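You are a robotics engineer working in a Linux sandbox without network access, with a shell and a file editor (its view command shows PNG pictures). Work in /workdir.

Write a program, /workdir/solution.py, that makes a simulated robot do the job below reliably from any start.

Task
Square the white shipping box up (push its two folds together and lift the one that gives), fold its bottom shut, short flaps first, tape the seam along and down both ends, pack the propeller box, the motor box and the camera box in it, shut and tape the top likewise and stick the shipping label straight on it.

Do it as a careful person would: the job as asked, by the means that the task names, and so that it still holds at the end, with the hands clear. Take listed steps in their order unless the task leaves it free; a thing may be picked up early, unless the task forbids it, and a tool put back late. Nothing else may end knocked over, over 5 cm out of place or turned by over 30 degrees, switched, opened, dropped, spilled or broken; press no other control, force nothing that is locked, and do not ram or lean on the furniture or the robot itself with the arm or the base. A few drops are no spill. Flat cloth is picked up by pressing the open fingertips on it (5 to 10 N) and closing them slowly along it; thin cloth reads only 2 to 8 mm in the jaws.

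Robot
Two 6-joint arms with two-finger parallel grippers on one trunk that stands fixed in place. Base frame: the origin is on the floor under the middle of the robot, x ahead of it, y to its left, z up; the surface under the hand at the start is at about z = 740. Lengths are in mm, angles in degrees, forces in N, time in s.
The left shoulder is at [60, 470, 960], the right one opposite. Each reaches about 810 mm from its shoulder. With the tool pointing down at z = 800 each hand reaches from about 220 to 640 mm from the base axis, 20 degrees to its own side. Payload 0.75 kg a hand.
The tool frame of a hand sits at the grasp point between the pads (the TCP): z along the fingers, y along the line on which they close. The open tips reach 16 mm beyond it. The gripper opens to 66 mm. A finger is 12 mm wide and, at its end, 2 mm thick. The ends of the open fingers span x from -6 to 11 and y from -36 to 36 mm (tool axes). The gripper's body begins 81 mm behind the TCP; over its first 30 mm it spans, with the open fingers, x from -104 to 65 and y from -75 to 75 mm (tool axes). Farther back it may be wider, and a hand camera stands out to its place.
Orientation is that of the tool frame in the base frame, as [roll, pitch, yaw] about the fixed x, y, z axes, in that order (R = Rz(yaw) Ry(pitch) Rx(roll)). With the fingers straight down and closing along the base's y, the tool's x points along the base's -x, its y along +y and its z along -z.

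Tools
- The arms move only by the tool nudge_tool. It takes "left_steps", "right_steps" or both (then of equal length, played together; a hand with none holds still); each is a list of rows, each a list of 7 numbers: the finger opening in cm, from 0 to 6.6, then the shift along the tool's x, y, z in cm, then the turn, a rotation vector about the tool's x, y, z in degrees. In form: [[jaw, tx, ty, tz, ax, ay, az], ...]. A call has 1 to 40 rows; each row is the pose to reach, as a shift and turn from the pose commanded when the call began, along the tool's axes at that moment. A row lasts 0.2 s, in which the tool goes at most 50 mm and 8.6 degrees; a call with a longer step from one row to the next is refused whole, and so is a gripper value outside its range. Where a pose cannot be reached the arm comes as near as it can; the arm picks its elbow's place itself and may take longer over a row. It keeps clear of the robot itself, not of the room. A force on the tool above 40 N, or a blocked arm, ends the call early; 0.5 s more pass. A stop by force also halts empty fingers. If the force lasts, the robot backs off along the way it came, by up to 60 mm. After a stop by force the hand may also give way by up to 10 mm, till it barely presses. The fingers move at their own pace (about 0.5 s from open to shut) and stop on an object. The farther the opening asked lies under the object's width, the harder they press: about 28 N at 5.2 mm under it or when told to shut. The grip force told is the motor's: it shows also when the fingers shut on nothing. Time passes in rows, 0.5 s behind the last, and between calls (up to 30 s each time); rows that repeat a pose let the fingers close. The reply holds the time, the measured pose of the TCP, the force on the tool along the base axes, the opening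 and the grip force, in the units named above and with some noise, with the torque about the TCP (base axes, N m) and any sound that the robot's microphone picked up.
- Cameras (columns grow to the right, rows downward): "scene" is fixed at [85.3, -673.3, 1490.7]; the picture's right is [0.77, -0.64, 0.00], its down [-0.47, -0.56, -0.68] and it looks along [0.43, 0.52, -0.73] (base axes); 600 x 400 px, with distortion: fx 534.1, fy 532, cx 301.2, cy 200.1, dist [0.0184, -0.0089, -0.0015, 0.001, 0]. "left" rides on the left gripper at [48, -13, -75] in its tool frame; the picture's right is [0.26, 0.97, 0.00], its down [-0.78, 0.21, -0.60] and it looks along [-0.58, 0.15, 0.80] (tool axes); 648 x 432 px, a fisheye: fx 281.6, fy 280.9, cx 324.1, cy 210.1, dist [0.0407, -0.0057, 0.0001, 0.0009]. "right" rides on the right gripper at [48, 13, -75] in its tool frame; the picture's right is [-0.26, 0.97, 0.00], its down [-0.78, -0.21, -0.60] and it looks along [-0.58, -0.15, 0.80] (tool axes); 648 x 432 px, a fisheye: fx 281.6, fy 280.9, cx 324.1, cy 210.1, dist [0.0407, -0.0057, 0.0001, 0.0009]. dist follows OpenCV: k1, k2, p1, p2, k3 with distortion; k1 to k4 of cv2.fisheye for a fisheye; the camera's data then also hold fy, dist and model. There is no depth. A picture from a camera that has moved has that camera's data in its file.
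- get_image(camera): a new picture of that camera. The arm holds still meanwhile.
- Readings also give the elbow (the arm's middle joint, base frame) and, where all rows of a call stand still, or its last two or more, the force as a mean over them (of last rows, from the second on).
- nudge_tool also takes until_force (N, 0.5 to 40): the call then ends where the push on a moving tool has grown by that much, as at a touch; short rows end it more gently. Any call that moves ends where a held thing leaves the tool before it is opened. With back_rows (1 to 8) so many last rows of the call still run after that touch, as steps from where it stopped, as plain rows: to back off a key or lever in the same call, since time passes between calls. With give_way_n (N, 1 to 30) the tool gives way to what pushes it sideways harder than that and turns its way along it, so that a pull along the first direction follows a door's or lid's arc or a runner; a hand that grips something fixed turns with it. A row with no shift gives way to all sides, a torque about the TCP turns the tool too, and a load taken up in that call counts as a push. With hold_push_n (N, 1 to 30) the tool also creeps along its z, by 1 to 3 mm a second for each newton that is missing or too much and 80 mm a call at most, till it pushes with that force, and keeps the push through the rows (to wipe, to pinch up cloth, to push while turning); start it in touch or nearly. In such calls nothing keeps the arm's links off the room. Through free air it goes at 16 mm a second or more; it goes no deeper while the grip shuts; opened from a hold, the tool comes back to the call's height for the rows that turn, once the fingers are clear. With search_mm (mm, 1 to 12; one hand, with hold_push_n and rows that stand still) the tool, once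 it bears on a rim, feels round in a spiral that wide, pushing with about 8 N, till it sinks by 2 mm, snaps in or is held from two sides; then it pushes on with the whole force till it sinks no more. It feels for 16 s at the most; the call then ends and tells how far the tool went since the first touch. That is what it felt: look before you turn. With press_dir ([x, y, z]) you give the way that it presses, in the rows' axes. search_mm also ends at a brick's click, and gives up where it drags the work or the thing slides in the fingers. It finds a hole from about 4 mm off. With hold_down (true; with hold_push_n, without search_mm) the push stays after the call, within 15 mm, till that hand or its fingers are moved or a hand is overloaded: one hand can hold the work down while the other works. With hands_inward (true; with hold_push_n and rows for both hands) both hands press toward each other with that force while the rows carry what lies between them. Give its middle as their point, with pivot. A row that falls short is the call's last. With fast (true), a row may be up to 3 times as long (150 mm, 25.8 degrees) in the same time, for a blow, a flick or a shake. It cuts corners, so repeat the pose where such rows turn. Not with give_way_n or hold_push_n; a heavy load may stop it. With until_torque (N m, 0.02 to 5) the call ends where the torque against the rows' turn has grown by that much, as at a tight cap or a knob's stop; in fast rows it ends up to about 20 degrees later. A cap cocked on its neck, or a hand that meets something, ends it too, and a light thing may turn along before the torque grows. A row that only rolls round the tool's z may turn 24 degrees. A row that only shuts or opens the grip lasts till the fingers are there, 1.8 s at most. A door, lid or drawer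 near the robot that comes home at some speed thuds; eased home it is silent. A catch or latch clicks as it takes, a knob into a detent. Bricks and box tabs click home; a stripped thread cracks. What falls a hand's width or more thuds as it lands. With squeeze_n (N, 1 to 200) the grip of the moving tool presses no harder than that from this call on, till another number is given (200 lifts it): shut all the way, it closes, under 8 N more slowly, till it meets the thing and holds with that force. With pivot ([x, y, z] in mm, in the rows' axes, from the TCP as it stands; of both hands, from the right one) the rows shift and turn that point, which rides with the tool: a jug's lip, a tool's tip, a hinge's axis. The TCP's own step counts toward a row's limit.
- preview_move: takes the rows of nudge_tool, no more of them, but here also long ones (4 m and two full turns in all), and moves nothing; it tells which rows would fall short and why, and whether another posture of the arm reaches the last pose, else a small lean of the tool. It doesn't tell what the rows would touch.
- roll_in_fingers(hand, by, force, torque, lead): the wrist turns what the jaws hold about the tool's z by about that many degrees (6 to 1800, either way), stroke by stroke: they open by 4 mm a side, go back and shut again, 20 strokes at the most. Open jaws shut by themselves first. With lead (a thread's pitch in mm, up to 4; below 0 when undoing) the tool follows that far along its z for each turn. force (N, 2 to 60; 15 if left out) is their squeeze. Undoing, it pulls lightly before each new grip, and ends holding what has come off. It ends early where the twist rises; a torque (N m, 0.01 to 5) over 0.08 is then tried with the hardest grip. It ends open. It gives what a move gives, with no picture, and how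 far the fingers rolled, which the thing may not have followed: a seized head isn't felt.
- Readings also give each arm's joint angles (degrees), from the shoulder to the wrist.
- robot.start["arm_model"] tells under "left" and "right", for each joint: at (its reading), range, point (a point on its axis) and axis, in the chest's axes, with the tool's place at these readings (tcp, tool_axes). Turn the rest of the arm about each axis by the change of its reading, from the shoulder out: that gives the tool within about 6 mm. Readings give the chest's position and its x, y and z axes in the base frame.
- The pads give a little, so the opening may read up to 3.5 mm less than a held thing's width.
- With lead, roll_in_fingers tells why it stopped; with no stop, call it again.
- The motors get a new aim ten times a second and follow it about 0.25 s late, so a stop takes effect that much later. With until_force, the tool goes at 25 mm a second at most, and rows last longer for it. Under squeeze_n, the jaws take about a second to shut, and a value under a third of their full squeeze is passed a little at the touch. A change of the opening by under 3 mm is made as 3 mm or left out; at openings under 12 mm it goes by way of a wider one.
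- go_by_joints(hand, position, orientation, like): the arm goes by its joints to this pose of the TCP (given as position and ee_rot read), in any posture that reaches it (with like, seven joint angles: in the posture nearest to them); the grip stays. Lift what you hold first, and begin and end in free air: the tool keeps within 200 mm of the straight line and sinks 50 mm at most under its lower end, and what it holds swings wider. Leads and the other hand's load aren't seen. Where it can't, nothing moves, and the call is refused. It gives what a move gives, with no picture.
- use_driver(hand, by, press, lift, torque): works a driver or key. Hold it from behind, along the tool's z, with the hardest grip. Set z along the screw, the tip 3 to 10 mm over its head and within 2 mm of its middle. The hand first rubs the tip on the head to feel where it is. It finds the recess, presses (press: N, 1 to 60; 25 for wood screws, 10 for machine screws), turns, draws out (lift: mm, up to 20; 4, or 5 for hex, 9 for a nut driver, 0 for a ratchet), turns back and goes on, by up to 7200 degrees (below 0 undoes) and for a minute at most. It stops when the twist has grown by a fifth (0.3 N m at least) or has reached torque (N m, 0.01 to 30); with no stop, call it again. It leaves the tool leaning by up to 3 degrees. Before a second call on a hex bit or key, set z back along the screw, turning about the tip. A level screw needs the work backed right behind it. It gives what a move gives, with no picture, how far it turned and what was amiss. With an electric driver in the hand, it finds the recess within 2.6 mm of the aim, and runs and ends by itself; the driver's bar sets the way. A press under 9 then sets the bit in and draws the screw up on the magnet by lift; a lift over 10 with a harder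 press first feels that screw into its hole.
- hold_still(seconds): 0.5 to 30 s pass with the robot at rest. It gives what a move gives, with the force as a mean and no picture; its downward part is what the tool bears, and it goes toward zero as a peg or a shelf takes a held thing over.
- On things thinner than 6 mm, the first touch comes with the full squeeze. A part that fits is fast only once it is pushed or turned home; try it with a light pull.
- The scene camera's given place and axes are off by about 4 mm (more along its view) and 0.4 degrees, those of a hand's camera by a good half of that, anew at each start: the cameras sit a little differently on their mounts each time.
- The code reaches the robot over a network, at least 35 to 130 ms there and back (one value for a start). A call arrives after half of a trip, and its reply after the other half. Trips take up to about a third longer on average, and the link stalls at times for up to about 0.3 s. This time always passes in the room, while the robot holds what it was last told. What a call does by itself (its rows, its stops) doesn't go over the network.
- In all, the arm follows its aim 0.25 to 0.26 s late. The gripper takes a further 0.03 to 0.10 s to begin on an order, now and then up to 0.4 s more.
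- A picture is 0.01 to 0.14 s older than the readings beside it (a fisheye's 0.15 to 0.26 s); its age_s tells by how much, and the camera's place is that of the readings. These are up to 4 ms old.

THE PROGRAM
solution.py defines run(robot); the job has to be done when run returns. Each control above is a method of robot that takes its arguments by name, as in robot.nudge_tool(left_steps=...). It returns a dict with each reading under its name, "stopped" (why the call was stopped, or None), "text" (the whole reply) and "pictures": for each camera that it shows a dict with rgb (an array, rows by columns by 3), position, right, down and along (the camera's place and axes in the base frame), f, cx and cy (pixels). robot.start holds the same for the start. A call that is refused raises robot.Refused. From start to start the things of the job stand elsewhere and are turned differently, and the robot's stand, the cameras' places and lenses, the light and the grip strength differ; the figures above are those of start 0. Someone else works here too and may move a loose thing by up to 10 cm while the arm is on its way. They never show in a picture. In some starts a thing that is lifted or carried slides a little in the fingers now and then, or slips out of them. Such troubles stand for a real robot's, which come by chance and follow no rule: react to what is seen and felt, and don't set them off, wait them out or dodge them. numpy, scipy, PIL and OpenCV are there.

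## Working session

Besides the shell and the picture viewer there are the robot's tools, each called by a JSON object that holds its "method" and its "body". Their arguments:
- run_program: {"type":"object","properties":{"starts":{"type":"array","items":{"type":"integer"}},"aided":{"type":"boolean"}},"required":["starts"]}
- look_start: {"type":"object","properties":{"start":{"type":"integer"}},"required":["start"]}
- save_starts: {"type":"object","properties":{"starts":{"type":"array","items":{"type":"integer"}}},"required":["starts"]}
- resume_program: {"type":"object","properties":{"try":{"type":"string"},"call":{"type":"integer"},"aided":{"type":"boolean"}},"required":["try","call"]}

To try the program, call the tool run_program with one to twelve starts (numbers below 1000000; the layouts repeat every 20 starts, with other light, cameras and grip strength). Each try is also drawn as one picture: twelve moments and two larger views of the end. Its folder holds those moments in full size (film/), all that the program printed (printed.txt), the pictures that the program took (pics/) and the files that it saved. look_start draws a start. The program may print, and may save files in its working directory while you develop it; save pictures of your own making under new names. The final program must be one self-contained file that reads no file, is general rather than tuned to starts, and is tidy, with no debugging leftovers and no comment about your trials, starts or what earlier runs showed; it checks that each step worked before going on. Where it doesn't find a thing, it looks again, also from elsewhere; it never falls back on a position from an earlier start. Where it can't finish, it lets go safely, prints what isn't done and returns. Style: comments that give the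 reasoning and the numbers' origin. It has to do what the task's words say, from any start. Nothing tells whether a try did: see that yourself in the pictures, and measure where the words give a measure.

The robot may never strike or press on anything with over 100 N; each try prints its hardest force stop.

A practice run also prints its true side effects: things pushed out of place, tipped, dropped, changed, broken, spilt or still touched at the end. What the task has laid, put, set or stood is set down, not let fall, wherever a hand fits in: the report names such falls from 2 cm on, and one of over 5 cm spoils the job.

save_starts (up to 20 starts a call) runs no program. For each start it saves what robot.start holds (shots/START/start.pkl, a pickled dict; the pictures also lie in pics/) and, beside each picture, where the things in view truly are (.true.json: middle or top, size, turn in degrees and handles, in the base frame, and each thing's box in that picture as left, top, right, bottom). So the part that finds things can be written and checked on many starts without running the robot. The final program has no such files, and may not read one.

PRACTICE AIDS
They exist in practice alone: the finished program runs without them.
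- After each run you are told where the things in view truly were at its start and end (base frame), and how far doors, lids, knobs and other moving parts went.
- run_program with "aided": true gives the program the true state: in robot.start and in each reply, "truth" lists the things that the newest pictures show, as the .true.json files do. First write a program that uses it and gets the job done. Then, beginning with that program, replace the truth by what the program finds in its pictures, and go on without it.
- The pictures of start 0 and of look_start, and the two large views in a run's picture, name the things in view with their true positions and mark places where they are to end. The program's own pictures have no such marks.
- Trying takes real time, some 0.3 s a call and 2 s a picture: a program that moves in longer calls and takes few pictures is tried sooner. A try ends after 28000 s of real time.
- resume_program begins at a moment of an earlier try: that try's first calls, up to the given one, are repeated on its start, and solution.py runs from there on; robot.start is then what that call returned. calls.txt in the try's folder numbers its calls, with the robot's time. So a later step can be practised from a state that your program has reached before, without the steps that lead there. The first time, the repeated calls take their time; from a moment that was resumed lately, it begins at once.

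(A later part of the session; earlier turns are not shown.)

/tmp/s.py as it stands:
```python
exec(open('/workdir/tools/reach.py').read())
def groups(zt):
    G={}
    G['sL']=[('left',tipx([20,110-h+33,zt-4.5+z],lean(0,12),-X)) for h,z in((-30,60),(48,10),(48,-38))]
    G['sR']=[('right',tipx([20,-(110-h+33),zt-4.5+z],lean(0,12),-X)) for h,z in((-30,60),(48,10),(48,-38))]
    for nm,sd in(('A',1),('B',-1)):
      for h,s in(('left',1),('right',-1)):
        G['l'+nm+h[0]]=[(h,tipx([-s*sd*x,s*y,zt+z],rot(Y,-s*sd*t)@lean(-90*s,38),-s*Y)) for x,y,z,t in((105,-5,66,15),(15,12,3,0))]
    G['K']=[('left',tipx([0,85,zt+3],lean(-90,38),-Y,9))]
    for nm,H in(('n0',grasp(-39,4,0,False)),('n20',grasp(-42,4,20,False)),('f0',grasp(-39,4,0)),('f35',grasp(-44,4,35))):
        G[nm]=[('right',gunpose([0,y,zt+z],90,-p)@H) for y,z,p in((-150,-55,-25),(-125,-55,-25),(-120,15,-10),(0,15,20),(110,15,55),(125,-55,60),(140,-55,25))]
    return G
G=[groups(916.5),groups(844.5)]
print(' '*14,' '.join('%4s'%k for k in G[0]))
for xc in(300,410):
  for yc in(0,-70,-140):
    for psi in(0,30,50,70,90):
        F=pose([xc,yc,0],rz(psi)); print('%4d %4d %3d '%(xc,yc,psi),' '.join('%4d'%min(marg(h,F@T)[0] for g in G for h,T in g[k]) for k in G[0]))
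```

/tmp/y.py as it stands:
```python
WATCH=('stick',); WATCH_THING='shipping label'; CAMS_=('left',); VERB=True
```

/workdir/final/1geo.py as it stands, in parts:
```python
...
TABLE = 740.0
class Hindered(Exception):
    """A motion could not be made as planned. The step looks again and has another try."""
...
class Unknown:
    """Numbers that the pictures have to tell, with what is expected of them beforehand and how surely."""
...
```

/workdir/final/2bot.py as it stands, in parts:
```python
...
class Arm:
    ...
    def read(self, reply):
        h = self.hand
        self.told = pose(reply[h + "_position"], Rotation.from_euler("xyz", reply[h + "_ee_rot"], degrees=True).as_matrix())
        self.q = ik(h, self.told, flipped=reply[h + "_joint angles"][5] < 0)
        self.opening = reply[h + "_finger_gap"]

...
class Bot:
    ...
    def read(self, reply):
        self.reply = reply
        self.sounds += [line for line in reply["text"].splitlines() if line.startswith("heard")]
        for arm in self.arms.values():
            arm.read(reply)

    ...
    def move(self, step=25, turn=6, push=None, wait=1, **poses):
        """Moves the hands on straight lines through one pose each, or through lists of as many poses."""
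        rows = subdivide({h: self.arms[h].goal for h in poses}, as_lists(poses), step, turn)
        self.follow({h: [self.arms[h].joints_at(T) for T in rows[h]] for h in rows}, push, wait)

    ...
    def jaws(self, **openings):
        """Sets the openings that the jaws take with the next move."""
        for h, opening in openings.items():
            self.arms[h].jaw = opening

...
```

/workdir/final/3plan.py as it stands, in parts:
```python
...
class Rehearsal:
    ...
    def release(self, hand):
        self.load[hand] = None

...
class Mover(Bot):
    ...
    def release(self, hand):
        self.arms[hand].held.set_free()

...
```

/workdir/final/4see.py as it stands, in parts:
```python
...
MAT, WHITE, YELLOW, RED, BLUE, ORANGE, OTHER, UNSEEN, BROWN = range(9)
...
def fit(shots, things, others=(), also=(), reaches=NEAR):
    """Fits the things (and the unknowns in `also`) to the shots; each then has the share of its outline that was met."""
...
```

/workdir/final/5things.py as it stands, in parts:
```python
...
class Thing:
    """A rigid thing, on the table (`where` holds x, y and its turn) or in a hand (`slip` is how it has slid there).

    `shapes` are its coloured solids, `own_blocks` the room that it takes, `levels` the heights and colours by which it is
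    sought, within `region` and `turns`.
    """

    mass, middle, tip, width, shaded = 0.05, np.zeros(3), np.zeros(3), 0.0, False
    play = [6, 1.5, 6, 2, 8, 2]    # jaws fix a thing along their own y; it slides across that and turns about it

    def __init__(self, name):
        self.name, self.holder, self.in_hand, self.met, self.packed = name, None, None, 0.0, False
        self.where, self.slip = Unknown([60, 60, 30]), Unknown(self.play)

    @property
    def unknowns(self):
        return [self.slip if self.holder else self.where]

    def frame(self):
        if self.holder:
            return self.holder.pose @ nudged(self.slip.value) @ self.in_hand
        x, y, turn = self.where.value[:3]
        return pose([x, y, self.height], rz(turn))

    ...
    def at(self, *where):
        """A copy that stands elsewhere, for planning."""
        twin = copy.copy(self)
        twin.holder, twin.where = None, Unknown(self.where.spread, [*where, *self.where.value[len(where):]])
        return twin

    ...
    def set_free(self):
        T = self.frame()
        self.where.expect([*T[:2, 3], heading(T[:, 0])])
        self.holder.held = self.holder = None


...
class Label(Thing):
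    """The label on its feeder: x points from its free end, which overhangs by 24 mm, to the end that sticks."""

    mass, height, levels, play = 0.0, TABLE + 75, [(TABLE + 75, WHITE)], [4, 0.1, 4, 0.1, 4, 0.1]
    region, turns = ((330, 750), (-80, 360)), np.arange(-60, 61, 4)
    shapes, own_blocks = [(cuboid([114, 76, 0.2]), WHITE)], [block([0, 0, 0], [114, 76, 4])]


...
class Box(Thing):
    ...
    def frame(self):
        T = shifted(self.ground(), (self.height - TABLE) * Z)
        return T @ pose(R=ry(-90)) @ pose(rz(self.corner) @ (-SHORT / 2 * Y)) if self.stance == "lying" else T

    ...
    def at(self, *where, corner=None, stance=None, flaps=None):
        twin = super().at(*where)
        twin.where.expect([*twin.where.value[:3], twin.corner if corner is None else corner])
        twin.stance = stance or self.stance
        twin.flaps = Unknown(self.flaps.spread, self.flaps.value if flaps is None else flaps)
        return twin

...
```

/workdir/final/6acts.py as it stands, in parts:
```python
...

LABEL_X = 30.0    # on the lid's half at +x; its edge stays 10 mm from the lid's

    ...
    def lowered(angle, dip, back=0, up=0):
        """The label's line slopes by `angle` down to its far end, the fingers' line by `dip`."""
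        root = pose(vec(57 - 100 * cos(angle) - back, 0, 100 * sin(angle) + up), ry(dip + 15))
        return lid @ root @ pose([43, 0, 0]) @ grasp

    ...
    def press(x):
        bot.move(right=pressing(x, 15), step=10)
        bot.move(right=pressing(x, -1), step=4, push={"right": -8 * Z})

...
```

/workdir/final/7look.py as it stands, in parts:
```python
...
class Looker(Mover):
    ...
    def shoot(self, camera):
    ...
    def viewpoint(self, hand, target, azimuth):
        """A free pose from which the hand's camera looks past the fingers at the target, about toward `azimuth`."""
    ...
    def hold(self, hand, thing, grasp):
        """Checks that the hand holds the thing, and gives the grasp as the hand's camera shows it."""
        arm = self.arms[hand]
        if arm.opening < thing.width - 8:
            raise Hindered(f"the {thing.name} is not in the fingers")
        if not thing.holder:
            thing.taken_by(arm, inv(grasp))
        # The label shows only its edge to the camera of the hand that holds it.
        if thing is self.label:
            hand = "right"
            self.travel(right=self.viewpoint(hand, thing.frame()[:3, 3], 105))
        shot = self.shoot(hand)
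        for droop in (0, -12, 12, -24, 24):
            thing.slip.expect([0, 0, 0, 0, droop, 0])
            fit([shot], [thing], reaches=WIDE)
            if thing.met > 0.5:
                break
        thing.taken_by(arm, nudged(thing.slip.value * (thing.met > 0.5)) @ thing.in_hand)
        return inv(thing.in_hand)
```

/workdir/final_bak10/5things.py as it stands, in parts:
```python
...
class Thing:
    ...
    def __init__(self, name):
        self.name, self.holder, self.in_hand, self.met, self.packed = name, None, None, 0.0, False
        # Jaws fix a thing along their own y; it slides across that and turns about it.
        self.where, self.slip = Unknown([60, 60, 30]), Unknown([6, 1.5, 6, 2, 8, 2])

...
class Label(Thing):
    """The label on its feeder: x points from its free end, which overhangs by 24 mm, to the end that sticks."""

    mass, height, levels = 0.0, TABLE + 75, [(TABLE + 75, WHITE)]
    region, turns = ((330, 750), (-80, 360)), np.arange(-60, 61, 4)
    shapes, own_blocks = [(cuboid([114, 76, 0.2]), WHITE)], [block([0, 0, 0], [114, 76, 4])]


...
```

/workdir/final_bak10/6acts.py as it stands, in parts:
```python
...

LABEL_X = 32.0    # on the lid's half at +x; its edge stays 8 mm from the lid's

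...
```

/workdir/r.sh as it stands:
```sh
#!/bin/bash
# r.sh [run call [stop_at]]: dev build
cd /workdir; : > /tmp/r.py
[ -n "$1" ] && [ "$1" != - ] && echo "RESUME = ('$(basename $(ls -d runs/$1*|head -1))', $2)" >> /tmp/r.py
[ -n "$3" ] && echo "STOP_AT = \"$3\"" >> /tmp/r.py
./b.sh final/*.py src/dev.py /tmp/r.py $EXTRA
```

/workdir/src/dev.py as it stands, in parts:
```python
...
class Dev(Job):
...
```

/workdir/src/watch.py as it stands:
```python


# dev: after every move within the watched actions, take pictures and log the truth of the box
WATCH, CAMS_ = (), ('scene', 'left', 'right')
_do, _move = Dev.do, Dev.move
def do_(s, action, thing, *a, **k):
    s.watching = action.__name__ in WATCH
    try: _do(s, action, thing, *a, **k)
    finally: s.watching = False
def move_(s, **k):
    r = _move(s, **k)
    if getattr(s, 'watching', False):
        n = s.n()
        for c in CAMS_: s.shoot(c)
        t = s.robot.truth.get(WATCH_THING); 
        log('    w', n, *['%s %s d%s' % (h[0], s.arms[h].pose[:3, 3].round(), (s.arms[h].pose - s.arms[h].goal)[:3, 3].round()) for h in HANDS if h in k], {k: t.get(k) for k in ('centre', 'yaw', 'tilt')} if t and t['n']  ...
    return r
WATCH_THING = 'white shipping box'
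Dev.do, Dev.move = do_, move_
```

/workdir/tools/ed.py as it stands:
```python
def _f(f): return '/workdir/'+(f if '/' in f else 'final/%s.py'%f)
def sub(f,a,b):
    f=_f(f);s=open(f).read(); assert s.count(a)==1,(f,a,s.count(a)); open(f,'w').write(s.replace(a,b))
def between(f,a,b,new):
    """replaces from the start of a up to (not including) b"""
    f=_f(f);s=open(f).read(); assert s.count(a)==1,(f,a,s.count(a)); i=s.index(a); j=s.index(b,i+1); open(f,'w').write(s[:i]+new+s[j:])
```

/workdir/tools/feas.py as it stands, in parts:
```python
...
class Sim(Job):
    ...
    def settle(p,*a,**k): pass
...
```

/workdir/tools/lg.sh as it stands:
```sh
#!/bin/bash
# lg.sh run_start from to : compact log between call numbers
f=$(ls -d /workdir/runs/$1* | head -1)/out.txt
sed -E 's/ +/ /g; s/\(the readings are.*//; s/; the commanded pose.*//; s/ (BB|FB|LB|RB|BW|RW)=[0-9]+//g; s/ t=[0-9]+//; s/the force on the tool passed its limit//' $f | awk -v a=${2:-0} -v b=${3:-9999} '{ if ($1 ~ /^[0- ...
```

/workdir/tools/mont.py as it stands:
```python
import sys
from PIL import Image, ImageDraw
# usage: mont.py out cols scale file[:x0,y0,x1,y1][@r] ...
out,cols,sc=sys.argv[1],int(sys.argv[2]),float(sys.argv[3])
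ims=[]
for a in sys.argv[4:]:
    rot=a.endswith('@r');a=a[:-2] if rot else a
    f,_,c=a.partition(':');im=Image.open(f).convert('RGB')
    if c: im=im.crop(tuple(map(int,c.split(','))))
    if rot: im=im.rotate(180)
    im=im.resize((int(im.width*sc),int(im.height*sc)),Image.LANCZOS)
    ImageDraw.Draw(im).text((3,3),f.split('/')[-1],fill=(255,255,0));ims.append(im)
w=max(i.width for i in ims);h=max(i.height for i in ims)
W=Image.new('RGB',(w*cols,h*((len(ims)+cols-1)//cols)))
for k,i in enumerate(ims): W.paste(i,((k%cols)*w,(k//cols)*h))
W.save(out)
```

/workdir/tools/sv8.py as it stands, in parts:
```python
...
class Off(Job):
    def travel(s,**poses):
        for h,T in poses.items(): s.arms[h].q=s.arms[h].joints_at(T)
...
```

{"method": "resume_program", "body": {"try": "092_start41", "call": 648, "aided": true}}

```text
start 41: the program ran to its end; ended at 1459 s after 209 calls; force stops 13, the hardest at 52 N; side effects: none; picture: runs/101_start41/film.png
truly, at the start (base frame, mm): white shipping box middle [346.0, -149.0, 742.0], turned -60.0 degrees; propeller box middle [339.0, 127.0, 755.0], turned -83.0 degrees; white shipping box inside top [307.0, -171.0, 818.0], turned -60.0 degrees; motor box middle [257.0, 23.0, 760.0], turned 11.0 degrees; camera box middle [233.0, 169.0, 757.0], turned -111.0 degrees; shipping label middle [504.0, 105.0, 815.0], turned -96.0 degrees; white shipping box back wall middle [420.0, -280.0, 751.0], turned to 178.0 degrees (shut 90.0, open 0.0); white shipping box back top flap middle [497.0, -236.0, 751.0], turned to 0.0 degrees (shut 90.0, open 0.0); white shipping box back bottom flap middle [343.0, -324.0, 751.0], turned to 0.0 degrees (shut 90.0, open 0.0); label feeder middle [530.0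, 102.0, 777.0], turned -96.0 degrees; white shipping box left top flap middle [403.0, -77.0, 748.0], turned to 0.0 degrees (shut 90.0, open 0.0); blue tape gun middle [388.0, -489.0, 769.0], turned 13.0 degrees; white shipping box left wall middle [329.0, -119.0, 748.0], turned to 2.0 degrees (shut 90.0, open 0.0); white shipping box front top flap middle [424.0, -106.0, 742.0], turned to 0.0 degrees (shut 90.0, open 0.0); white shipping box front bottom flap middle [269.0, -193.0, 742.0], turned to 0.0 degrees (shut 90.0, open 0.0); leaflet middle [733.0, -315.0, 873.0], turned -90.0 degrees
truly, at the end (base frame, mm): white shipping box middle [352.0, 154.0, 854.0], turned -175.0 degrees; white shipping box inside top [279.0, 103.0, 851.0], turned -175.0 degrees; white shipping box right wall middle [272.0, 147.0, 965.0], turned to 88.1 degrees (shut 90.0, open 0.0); white shipping box right bottom flap middle [276.0, 100.0, 927.0], turned to 89.7 degrees (shut 90.0, open 0.0); white shipping box back bottom flap middle [241.0, 93.0, 855.0], turned to 89.5 degrees (shut 90.0, open 0.0); white shipping box back wall middle [199.0, 141.0, 853.0], turned to 91.9 degrees (shut 90.0, open 0.0); white shipping box front bottom flap middle [318.0, 100.0, 852.0], turned to 89.7 degrees (shut 90.0, open 0.0); white shipping box back top flap middle [233.0, 195.0, 855.0], turned to 89.5 degrees (shut 90.0, open 0.0); label feeder middle [530.0, 102.0, 777.0], turned -96.0 degrees; green clip-in battery middle [330.0, 447.0, 754.0], turned -90.0 degrees; blue tape gun middle [444.0, -697.0, 769.0], turned 14.0 degrees; nose camera middle [232.0, 480.0, 750.0], turned -90.0 degrees
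truly, parts that move: white shipping box back wall turns from 90 (shut) to 0 (open) degrees: 178 at the start, 91.5 to 178 on the way, 91.9 at the end; white shipping box back top flap turns from 90 (shut) to 0 (open) degrees: 0 at the start, 0 to 90.3 on the way, 89.5 at the end; white shipping box back bottom flap turns from 90 (shut) to 0 (open) degrees: 0 at the start, 0 to 90 on the way, 89.5 at the end; white shipping box left top flap turns from 90 (shut) to 0 (open) degrees: 0 at the start, 0 to 90 on the way, 89.7 at the end; white shipping box left wall turns from 90 (shut) to 0 (open) degrees: 2 at the start, 2 to 88.5 on the way, 88.1 at the end; white shipping box front top flap turns from 90 (shut) to 0 (open) degrees: 0 at the start, 0 to 90.2 on the way, 90 at the end; white shipping box front bottom flap turns from 90 (shut) to 0 (open) degrees: 0 at the start, 0 to 90 on the way, 89.7 at the end; white shipping box right top flap turns from 90 (shut) to 0 (open) degrees: 90 at the start, 89.7 to 90 on the way, 89.7 at the end
While trying to stick the label on: stopped in row 7 (left hand): the force on the tool passed its limit at 44
While trying to stick the label on: stopped in row 9 (left hand): the force on the tool passed its limit at 42
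While trying to stick the label on: stopped in row 9 (left hand): the force on the tool passed its limit at 44
```

```bash
cd /workdir; tools/lg.sh 101 648 900 | grep -v "^ w [0-9]* r"; ls runs/101*/pics/*.png | sed 's/.*\///' | tr '\n' ' ' | cut -c1-400;  ls runs/101*/pics/*.png | tail -3
```

```text
STEP 648 stick the label on cpu=0
 648 shove shippi room 10 (0, 50, -30) [361.2 -37.1 63.6 91.6]
 672 look on bottom [362.7 -36.9 63.8 91.6] fl [90. 90. 91. 91.] met 0.77 | off [-6.4 2.4 0.2] yaw 154.0 tilt 90 BT=90 FT=90 LT=90 LW=88 RT=90 0.77 0.77
 672 peel label room 24 ()
 677 arrive label [493.9 105.2 815. ] -7.2 met 0.83 | off [-10.1 0.2 0. ] yaw -96.0 tilt 0
 685 hold label [511.9 107.7 922.8] -7.8 met 0.52 | off [-5.1 5.7 -0.2] yaw -95.0 tilt 33 moved [ 4.9 0.5 -1.2] [-0.9 -0.9 -0.3]
 685 stick shippi room 20 (-30,)
 687 hold label [511.3 105.6 924.4] -5.7 met 0.51 | off [-5.7 3.6 1.4] yaw -95.0 tilt 33 moved [ 0.8 0.5 -0.9] [-1.8 1.1 -0.3]
 w 694 l [347. 17. 914.] d[0. 0. 1.] {'centre': [390.0, -19.0, 879.0], 'yaw': -116.0, 'tilt': 40}
 w 697 l [342. 20. 904.] d[0. 0. 0.] {'centre': [388.0, -17.0, 874.0], 'yaw': -116.0, 'tilt': 33}
 w 699 l [336. 23. 892.] d[-0. 0. 0.] {'centre': [385.0, -16.0, 868.0], 'yaw': -116.0, 'tilt': 25}
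 w 701 l [333. 24. 879.] d[-0. 0. -1.] {'centre': [383.0, -16.0, 861.0], 'yaw': -116.0, 'tilt': 15}
 w 704 l [332. 24. 872.] d[ 1. -0. 2.] {'centre': [383.0, -15.0, 857.0], 'yaw': -115.0, 'tilt': 1}
 w 708 l [334. 22. 871.] d[ 3. -3. 9.] {'centre': [384.0, -17.0, 857.0], 'yaw': -116.0, 'tilt': 0}
 w 719 l [299. 51. 858.] d[ 8. 7. -5.] {'centre': [351.0, 13.0, 849.0], 'yaw': -114.0, 'tilt': 0}
 w 721 l [263. 71. 883.] d[ 2. 12. -34.] {'centre': [318.0, 37.0, 865.0], 'yaw': -109.0, 'tilt': 7}
 call 767 STOP stopped in row 8 (left hand):  at 40 N 
 call 779 STOP stopped in row 6 (left hand):  at 50 N 
 call 781 STOP stopped in row 4 (left hand):  at 48 N 
 call 783 STOP stopped in row 7 (left hand):  at 44 N 
PRINT While trying to stick the label on: stopped in row 7 (left hand):  at 44 N 
 call 802 STOP stopped in row 8 (left hand):  at 40 N 
 call 814 STOP stopped in row 6 (left hand):  at 46 N 
 call 816 STOP stopped in row 5 (left hand):  at 40 N 
 call 818 STOP stopped in row 9 (left hand):  at 42 N 
PRINT While trying to stick the label on: stopped in row 9 (left hand):  at 42 N 
 call 837 STOP stopped in row 9 (left hand):  at 40 N 
 call 839 STOP stopped in row 5 (left hand):  at 40 N 
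 call 852 STOP stopped in row 6 (left hand):  at 52 N 
 call 854 STOP stopped in row 5 (left hand):  at 43 N 
 call 856 STOP stopped in row 9 (left hand):  at 44 N 
PRINT While trying to stick the label on: stopped in row 9 (left hand):  at 44 N 
END 857 cpu=8
707_right.png 711_left.png 712_right.png 713_scene.png 729_scene.png 730_left.png 731_right.png 735_left.png 736_scene.png 744_right.png 746_right.png 750_left.png 751_right.png 752_scene.png 754_left.png 757_left.png 759_left.png 761_left.png 764_left.png 768_left.png 775_left.png 777_left.png 779_left.png 781_left.png 783_left.png 785_left.png 787_left.png 789_left.png 791_left.png 793_left.png 
runs/101_start41/pics/906_left.png
runs/101_start41/pics/908_left.png
runs/101_start41/pics/910_left.png
```

```bash
cd /workdir; python3 - <<'E'
exec(open('/workdir/tools/ed.py').read())
between('6acts',"    # The glue leaves the lower finger only","    for last, x in zip((20, 48",'''    # The pinched end is stiff for 24 mm beyond the fingertips. Pressed onto the lid, it is levered against the lower
    # finger and sticks there for good; so the fingers stay flat and stop 11 mm above the lid.
    for angle in (36, 30, 22, 14, 8):
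        bot.move(left=lowered(angle, np.interp(angle, [8, 36], [26, 20])), step=4)
        bot.settle("left")
    bot.move(left=lowered(4.5, 26), step=2)
    bot.release("left")
    press(20)
    bot.jaws(left=12)
    bot.move(left=[lowered(4.5, 26, 1)] * 3 + [lowered(2, 31, 3), lowered(2, 31, 52, 1)], step=3)
    bot.move(left=lowered(2, 31, 77, 57))
''')
E
sed -n '/^def stick/,$p' final/6acts.py | tail -22; cat >> /tmp/y.py <<'E'
_mv = Dev.move
def mv(s, **k):
    if s.arms['left'].jaw == 12 and 'right' in k and s.robot.truth['shipping label']['centre'][2] > 850: raise SystemExit
    return _mv(s, **k)
Dev.move = mv
E
EXTRA="src/watch.py /tmp/y.py" ./r.sh 092_start41 648 "put the tape gun back"
```

```text
    def press(x):
        bot.move(right=pressing(x, 15), step=10)
        bot.move(right=pressing(x, -1), step=4, push={"right": -8 * Z})

    grasp = bot.hold("left", label, label_grasp(skew, -15))
    bot.jaws(right=50)
    bot.arrive(box, left=lowered(36, 20, up=40), right=pressing(95, 50))
    # The pinched end is stiff for 24 mm beyond the fingertips. Pressed onto the lid, it is levered against the lower
    # finger and sticks there for good; so the fingers stay flat and stop 11 mm above the lid.
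    for angle in (36, 30, 22, 14, 8):
        bot.move(left=lowered(angle, np.interp(angle, [8, 36], [26, 20])), step=4)
        bot.settle("left")
    bot.move(left=lowered(4.5, 26), step=2)
    bot.release("left")
    press(20)
    bot.jaws(left=12)
    bot.move(left=[lowered(4.5, 26, 1)] * 3 + [lowered(2, 31, 3), lowered(2, 31, 52, 1)], step=3)
    bot.move(left=lowered(2, 31, 77, 57))
    for last, x in zip((20, 48, -10, -30), (48, -10, -30, -50)):
        bot.move(right=pressing(last, 15), step=6)
        press(x)
    bot.move(right=[pressing(-50, 15), pressing(0, 70)], step=10)
built 2422
```

{"method": "resume_program", "body": {"try": "092_start41", "call": 648, "aided": true}}

```text
start 41: the program ran to its end; ended at 1295 s after 107 calls; force stops 0; side effects: none; picture: runs/102_start41/film.png
truly, at the start (base frame, mm): white shipping box middle [346.0, -149.0, 742.0], turned -60.0 degrees; propeller box middle [339.0, 127.0, 755.0], turned -83.0 degrees; white shipping box inside top [307.0, -171.0, 818.0], turned -60.0 degrees; motor box middle [257.0, 23.0, 760.0], turned 11.0 degrees; camera box middle [233.0, 169.0, 757.0], turned -111.0 degrees; shipping label middle [504.0, 105.0, 815.0], turned -96.0 degrees; white shipping box back wall middle [420.0, -280.0, 751.0], turned to 178.0 degrees (shut 90.0, open 0.0); white shipping box back top flap middle [497.0, -236.0, 751.0], turned to 0.0 degrees (shut 90.0, open 0.0); white shipping box back bottom flap middle [343.0, -324.0, 751.0], turned to 0.0 degrees (shut 90.0, open 0.0); label feeder middle [530.0, 102.0, 777.0], turned -96.0 degrees; white shipping box left top flap middle [403.0, -77.0, 748.0], turned to 0.0 degrees (shut 90.0, open 0.0); blue tape gun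 middle [388.0, -489.0, 769.0], turned 13.0 degrees; white shipping box left wall middle [329.0, -119.0, 748.0], turned to 2.0 degrees (shut 90.0, open 0.0); white shipping box front top flap middle [424.0, -106.0, 742.0], turned to 0.0 degrees (shut 90.0, open 0.0); white shipping box front bottom flap middle [269.0, -193.0, 742.0], turned to 0.0 degrees (shut 90.0, open 0.0); leaflet middle [733.0, -315.0, 873.0], turned -90.0 degrees
truly, at the end (base frame, mm): white shipping box middle [364.0, -133.0, 793.0], turned 154.0 degrees; shipping label middle [403.0, -40.0, 845.0], turned -115.0 degrees; white shipping box right top flap middle [330.0, -30.0, 839.0], turned to 89.8 degrees (shut 90.0, open 0.0); white shipping box left top flap middle [462.0, -96.0, 839.0], turned to 89.8 degrees (shut 90.0, open 0.0); white shipping box front top flap middle [381.0, -99.0, 843.0], turned to 90.1 degrees (shut 90.0, open 0.0); white shipping box back top flap middle [411.0, -28.0, 843.0], turned to 90.1 degrees (shut 90.0, open 0.0); white shipping box right wall middle [295.0, -14.0, 792.0], turned to 88.5 degrees (shut 90.0, open 0.0); white shipping box left wall middle [496.0, -112.0, 792.0], turned to 88.5 degrees (shut 90.0, open 0.0); white shipping box back wall middle [428.0, 7.0, 792.0], turned to 91.5 degrees (shut 90.0, open 0.0); leaflet middle [733.0, -315.0, 873.0], turned -90.0 degrees; label feeder middle [530.0, 102.0, 777.0], turned -96.0 degrees; green clip-in battery middle [330.0, 447.0, 754.0], turned -90.0 degrees
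truly, parts that move: white shipping box back wall turns from 90 (shut) to 0 (open) degrees: 178 at the start, 91.5 to 178 on the way, 91.5 at the end; white shipping box back top flap turns from 90 (shut) to 0 (open) degrees: 0 at the start, 0 to 90.3 on the way, 90.1 at the end; white shipping box back bottom flap turns from 90 (shut) to 0 (open) degrees: 0 at the start, 0 to 90 on the way, 90 at the end; white shipping box left top flap turns from 90 (shut) to 0 (open) degrees: 0 at the start, 0 to 90 on the way, 89.8 at the end; white shipping box left wall turns from 90 (shut) to 0 (open) degrees: 2 at the start, 2 to 88.5 on the way, 88.5 at the end; white shipping box front top flap turns from 90 (shut) to 0 (open) degrees: 0 at the start, 0 to 90.2 on the way, 90.1 at the end; white shipping box front bottom flap turns from 90 (shut) to 0 (open) degrees: 0 at the start, 0 to 90 on the way, 90 at the end; white shipping box right top flap turns from 90 (shut) to 0 (open) degrees: 90 at the start, 89.8 to 90 on the way, 89.8 at the end
```

```bash
cd /workdir; tools/lg.sh 102 648 900 | grep -v "^ w [0-9]* r"; ls runs/102*/pics/*.png | sed 's/.*\///' | tr '\n' ' ' | cut -c1-300;  ls runs/102*/pics/*.png | tail -3
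```

```text
STEP 648 stick the label on cpu=0
 648 shove shippi room 8 (0, 50, -30) [388.2 -64.1 63.6 91.6]
 672 look on bottom [389.4 -63.4 63.7 91.5] fl [90. 90. 91. 91.] met 0.77 | off [-6.9 1.9 0.2] yaw 154.0 tilt 90 BT=90 FT=90 LT=90 LW=88 RT=90 0.75 0.77
 672 peel label room 39 ()
 677 arrive label [492.3 105.1 815. ] -7.5 met 0.83 | off [-11.7 0.1 0. ] yaw -96.0 tilt 0
 684 hold label [513.1 110.5 920.9] -7.2 met 0.53 | off [-3.9 6.5 -3.1] yaw -96.0 tilt 32 moved [ 7.6 0.6 -2.9] [-0.2 0. -0.9]
 684 stick shippi room 14 (-30,)
 686 hold label [513.9 110.7 920.3] -5.1 met 0.52 | off [-4.1 6.7 -3.7] yaw -96.0 tilt 32 moved [ 6.3 0.7 -4.2] [ 0.6 1.8 -1. ]
 w 693 l [365. -11. 913.] d[-2. -0. 0.] {'centre': [413.0, -49.0, 884.0], 'yaw': -116.0, 'tilt': 34}
 w 696 l [363. -8. 904.] d[ 1. 1. -1.] {'centre': [412.0, -44.0, 875.0], 'yaw': -115.0, 'tilt': 33}
 w 700 l [357. -5. 893.] d[ 0. 1. -0.] {'centre': [409.0, -43.0, 869.0], 'yaw': -115.0, 'tilt': 26}
 w 703 l [352. -4. 879.] d[-1. -0. -1.] {'centre': [405.0, -43.0, 862.0], 'yaw': -116.0, 'tilt': 17}
 w 707 l [351. -5. 873.] d[ 0. -2. 2.] {'centre': [405.0, -44.0, 859.0], 'yaw': -116.0, 'tilt': 13}
 w 714 l [351. -2. 866.] d[0. 1. 1.] {'centre': [405.0, -42.0, 855.0], 'yaw': -115.0, 'tilt': 2}
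 w 720 l [305. 21. 861.] d[ 0. 1. -2.] {'centre': [403.0, -40.0, 845.0], 'yaw': -115.0, 'tilt': 0}
 w 722 l [280. 31. 917.] d[-2. 1. -2.] {'centre': [403.0, -40.0, 845.0], 'yaw': -115.0, 'tilt': 0}
 share (5, 2, 8) 54 0.48
 755 look on bottom [389.1 -61.5 63.8 91.6] fl [90. 90. 91. 91.] met 0.76 | off [-7.1 1.8 -0.8] yaw 154.0 tilt 90 BT=90 FT=90 LT=90 LW=88 RT=90 0.76
 share (5, 2, 8) 18 0.00
STEP 755 put the tape gun back cpu=12
END 755 cpu=12
707_right.png 711_left.png 712_right.png 713_scene.png 729_scene.png 730_left.png 731_right.png 735_left.png 736_scene.png 743_right.png 745_right.png 749_left.png 750_right.png 751_scene.png 753_left.png 756_left.png 760_left.png 763_left.png 767_left.png 774_left.png 776_left.png 778_left.png 780_
runs/102_start41/pics/812_scene.png
runs/102_start41/pics/813_left.png
runs/102_start41/pics/814_right.png
```

```bash
cd /workdir/runs/102*/pics; python3 ../../../tools/mont.py /workdir/v/m.png 3 0.8 743_right.png 750_right.png 813_left.png
```

```text
(no output)
```

View /workdir/v/m.png

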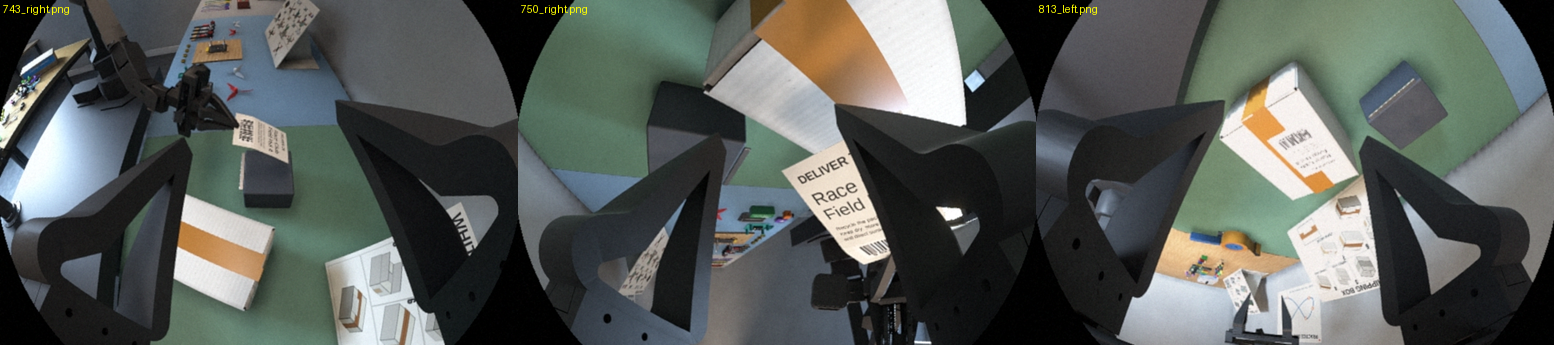

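```bash
cd /workdir/runs/102*/pics; python3 ../../../tools/mont.py /workdir/v/m.png 2 3 813_left.png:220,60,420,260 814_right.png:220,60,420,260
```

```text
(no output)
```

View /workdir/v/m.png

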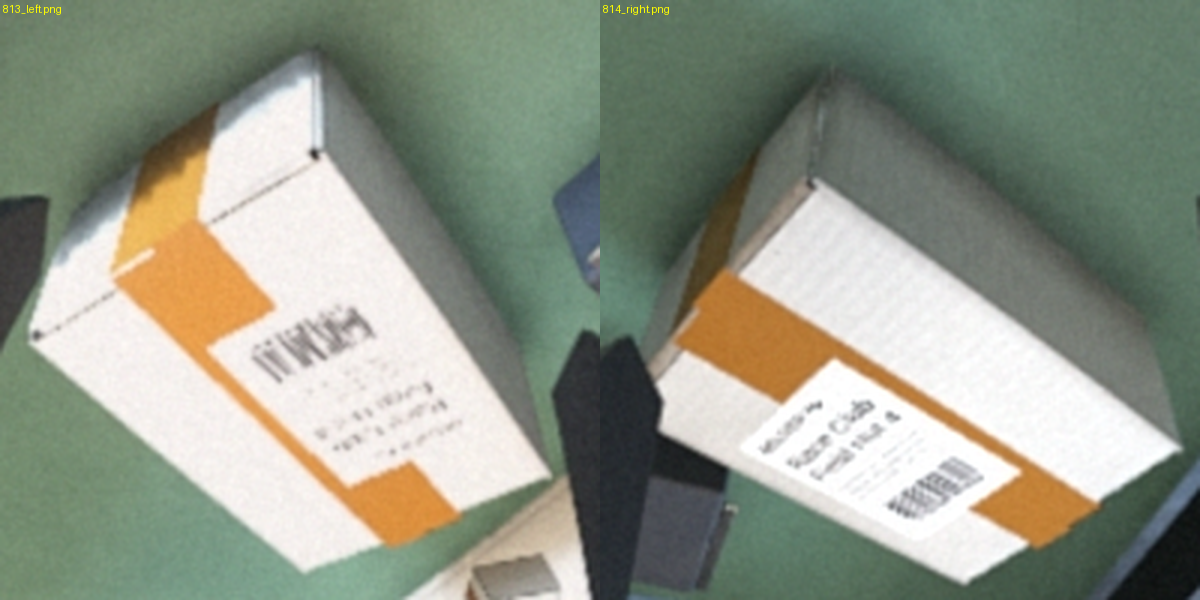

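```bash
cd /workdir; python3 - <<'E'
exec(open('/workdir/tools/ed.py').read())
sub('7look','''        # The label shows only its edge to the camera of the hand that holds it.
        if thing is self.label:
            hand = "right"
            self.travel(right=self.viewpoint(hand, thing.frame()[:3, 3], 105))
        shot = self.shoot(hand)
''','''        shot = self.shoot(hand)
        if thing is self.label:
            # Its glue keeps it from sliding. It shows only its edge to this camera, but the feeder has to be bare.
            left_behind = thing.at()
            fit([shot], [left_behind])
            if left_behind.met > 0.6:
                thing.set_free()
                raise Hindered("the label is still on its feeder")
            return grasp
''')
sub('5things','''    play = [6, 1.5, 6, 2, 8, 2]    # jaws fix a thing along their own y; it slides across that and turns about it
''','')
sub('5things','''        self.where, self.slip = Unknown([60, 60, 30]), Unknown(self.play)''','''        # Jaws fix a thing along their own y; it slides across that and turns about it.
        self.where, self.slip = Unknown([60, 60, 30]), Unknown([6, 1.5, 6, 2, 8, 2])''')
sub('5things','''    mass, height, levels, play = 0.0, TABLE + 75, [(TABLE + 75, WHITE)], [4, 0.1, 4, 0.1, 4, 0.1]
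''','''    mass, height, levels = 0.0, TABLE + 75, [(TABLE + 75, WHITE)]
''')
sub('6acts',"LABEL_X = 30.0    # on the lid's half at +x; its edge stays 10 mm from the lid's","LABEL_X = 32.0    # on the lid's half at +x; its edge stays 8 mm from the lid's")
E
tools/lg.sh 092_start42 0 900 | head -60; sed -n '/^class Box/,$p' final/5things.py
```

```text
 survey 0.86 0.89 0.77 0.82 0.67 0.84 [ 322.5 -126.9 -4.4 2.4] [ 0.1 -0. -0.4 -0.7 1.8 -0.3] [-1.3 -0.4 0.3 2.9 2. 2.5]
STEP 51 lay the tape gun ready cpu=5
 51 pick tape g room 23 ()
 62 put tape g room 85 ()
 63 hold tape gun [ 343.7 -556.5 834.1] 16.8 met 0.67 | off [-7.3 -1.5 -4.9] yaw 17.0 tilt 5 moved [-0. 0.7 -3.2] [-0.8 -6.6 1.4]
 81 look tape gun [ 519.2 -619.2 769. ] 11.2 met -1.00 | off [-7.8 -1.2 0. ] yaw 10.0 tilt 0
STEP 81 open the flat box cpu=5
 81 pick propel room 26 ()
 94 put propel room 18 ()
 103 slide shippi room 2 ((0, 36, -90, 90), (0, 0, 1)) [ 378.4 -162.7 -8.3 2.4]
 slide room 2
 3 left things [335. -5. 754.] 21 [439. 74. 836.]
 38 right q5 [ 302. -388. 756.] [ 20. 16. 141. -3. 21. -68.]
 121 look lying [ 378.7 -158.2 -7.7 2.7] fl [0. 0. 0. 0.] met 0.87 | off [-5.3 -0.2 -0.2] yaw -98.0 tilt 0
 121 open_up shippi room 4 ()
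 open_up room 4
 10 left things [397. -23. 817.] 17 [423. 73. 824.]
 20 left table [396. -33. 756.]
 call 138 STOP ['the left wrist leant on something, up to 7 N']
 call 139 STOP ['the left wrist leant on something, up to 7 N']
 144 look lying [ 381.6 -153.1 -7.1 38.5] fl [0. 0. 0. 0.] met 0.54 | off [-1.4 -0.1 -0.2] yaw -97.0 tilt 0 LW=37
STEP 144 stand the box bottom up cpu=25
PRINT While trying to stand the box bottom up: no room to stand the box up.
 149 look lying [ 378.9 -153.3 -7.3 38.9] fl [0. 0. 0. 0.] met -1.00 | off [-4.1 -0.3 -0.2] yaw -97.0 tilt 0 LW=37
STEP 149 stand the box bottom up cpu=34
 149 pick motor room 16 ()
 161 put motor room 32 ()
 174 slide shippi room 9 ((-45, 24, -90, 90), (0, 0, 1)) [379.7 -35. -6.1 38.9]
 193 look lying [384.7 -29.9 -5.6 38.9] fl [0. 0. 0. 0.] met 0.53 | off [ 1.7 0.1 -0.2] yaw -95.0 tilt 0 LW=38
 193 slide shippi room 8 ((-45, 24, -90, 90), (0, 0, 1)) [379.9 -37.8 -7.3 38.9]
 211 look lying [375.9 -32.1 -7.1 39.1] fl [0. 0. 0. 0.] met 0.72 | off [-4.1 0.9 -0.2] yaw -97.0 tilt 0 LW=38
 211 stand_up shippi room 3 (1,) [333. -60. 10. 49.1]
 stand_up room 3
 3 right body read [266. -74. 853.] 27 [193. -55. 855.]
 4 right stretch [ 381. -48. 1038.]
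 share 0 180 0.19
PRINT While trying to stand the box bottom up: the shipping box has been moved.
 220 look lying [375.2 -33.1 -7.3 39.8] fl [0. 0. 0. 0.] met 0.75 | off [-4.8 -0.1 -0.2] yaw -97.0 tilt 0 LW=38
STEP 220 stand the box bottom up cpu=66
 220 stand_up shippi room 4 (1,) [333. -60. 10. 49.8]
 share 0 180 0.19
PRINT While trying to stand the box bottom up: the shipping box has been moved.
END 224 cpu=74
class Box(Thing):
    """The shipping box. Its y runs along the long walls, its z along the tube, toward the flaps that are worked on.

    `where` also holds the corner angle (0 flat, 90 square), `flaps` the angles (0 upright, 90 shut) of those flaps at
    +y, -y, +x and -x. It lies on the long wall at -x, stands on its open top flaps, or stands on its shut bottom.
    """

    region = (200, 600), (-330, 100)
    shapes = [(part, WHITE) for length, hinge in zip((SHORT, SHORT, LONG, LONG), HINGES) for part in (
        cuboid([CARD, length, 2 * hinge], [CARD / 2, 0, 0]), *[cuboid([CARD, length - 6, FLAP], [0, 0, FLAP / 2])] * 2)]

    def __init__(self):
        super().__init__("shipping box")
        self.where, self.flaps = Unknown([60, 60, 30, 10], [0, 0, 0, 2]), Unknown([3] * 4)
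        self.stance = "lying"

    @property
    def unknowns(self):
        return [self.where] if self.stance == "lying" else [self.where, self.flaps]

    @property
    def height(self):
        return TABLE + {"lying": CARD, "on flaps": LONG_HINGE + FLAP, "on bottom": LONG_HINGE + CARD / 2}[self.stance]

    @property
    def turns(self):
        return np.arange(-45, 46 if self.stance == "lying" else 135, 3)

    @property
    def shaded(self):
        return self.stance != "lying"

    @property
    def levels(self):
        return [(self.height + dz, WHITE) for dz in ((3 + SHORT / 2 * sin(self.corner - 2),) if self.stance == "lying" else (-40, 40))]

    @property
    def corner(self):
        return self.where.value[3]

    def ground(self):
        """On the table, under the middle of the tube or, while it lies, of the wall that it lies on."""
        x, y, turn = self.where.value[:3]
        return pose([x, y, TABLE], rz(turn))

    def frame(self):
        T = shifted(self.ground(), (self.height - TABLE) * Z)
        return T @ pose(R=ry(-90)) @ pose(rz(self.corner) @ (-SHORT / 2 * Y)) if self.stance == "lying" else T

    def rim(self):
        """Level with the hinges of the long flaps; shut, these lie with half their thickness above it."""
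        return self.frame() @ pose(LONG_HINGE * Z)

    def frames(self):
        middle, across = self.frame(), rz(self.corner) @ -Y
        walls = [pose(LONG / 2 * Y, rz(self.corner)), pose(-LONG / 2 * Y, rz(self.corner + 180)),
                 pose(SHORT / 2 * across), pose(-SHORT / 2 * across, rz(180))]
        below = rx(180) @ ry(-90 * (self.stance == "on bottom"))
        return [middle @ wall @ part for wall, hinge, angle in zip(walls, HINGES, self.flaps.value) for part in (
            np.eye(4), pose([CARD / 2, 0, hinge], ry(-angle)), pose([CARD / 2, 0, -hinge], below))]

    def blocks(self):
        return [(T @ pose(corners.mean(axis=0)), np.ptp(corners, axis=0) / 2) for T, (corners, _) in zip(self.frames(), self.shapes)]

    def balls(self):
        return np.vstack([moved(T, balls) for T, balls in zip(self.frames(), PANEL_BALLS)])

    def inner_points(self):
        """Points on the walls, well inside their edges."""
        spots = np.array([(CARD / 2, y, z) for y in np.linspace(-1, 1, 9) for z in np.linspace(-42, 42, 5)])
        return np.vstack([apply(T, spots * [1, length / 2 - 6, 1]) for T, length in zip(self.frames()[::3], (SHORT, SHORT, LONG, LONG))])

    def floor_points(self):
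        """Points inside the upright box, level with the tops of the wares."""
        return apply(self.ground(), [(x, y, 36) for x in range(-70, 71, 7) for y in range(-105, 106, 7)])

    def tape_track(self):
        """Points that the tape has to cover on the seam and on each end, with the normals there."""
        rim = self.rim()
        seam = apply(rim, [(x, y, CARD) for x in (-9, 9) for y in range(-104, 105, 8)]), rim[:3, 2]
        return [seam] + [(apply(rim, [(x, side * (LONG / 2 + CARD), z) for x in (-9, 9) for z in range(-40, -9, 5)]), side * rim[:3, 1]) for side in (1, -1)]

    def footing(self):
        """The corners on which it rests."""
        if self.stance == "lying":
            return apply(self.ground(), cuboid([2 * LONG_HINGE, LONG + SHORT, 0], [0, -SHORT / 2, 0]))
        return np.vstack([apply(T, [[0, -LONG / 2, 0], [0, LONG / 2, 0]]) for T in self.frames()[6::3]])

    def at(self, *where, corner=None, stance=None, flaps=None):
        twin = super().at(*where)
        twin.where.expect([*twin.where.value[:3], twin.corner if corner is None else corner])
        twin.stance = stance or self.stance
        twin.flaps = Unknown(self.flaps.spread, self.flaps.value if flaps is None else flaps)
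        return twin

    def become(self, twin):
        super().become(twin)
        self.stance = twin.stance
        self.flaps.expect(twin.flaps.value)


PANEL_BALLS = [fill([block(corners.mean(axis=0), np.ptp(corners, axis=0))]) for corners, _ in Box.shapes]
```

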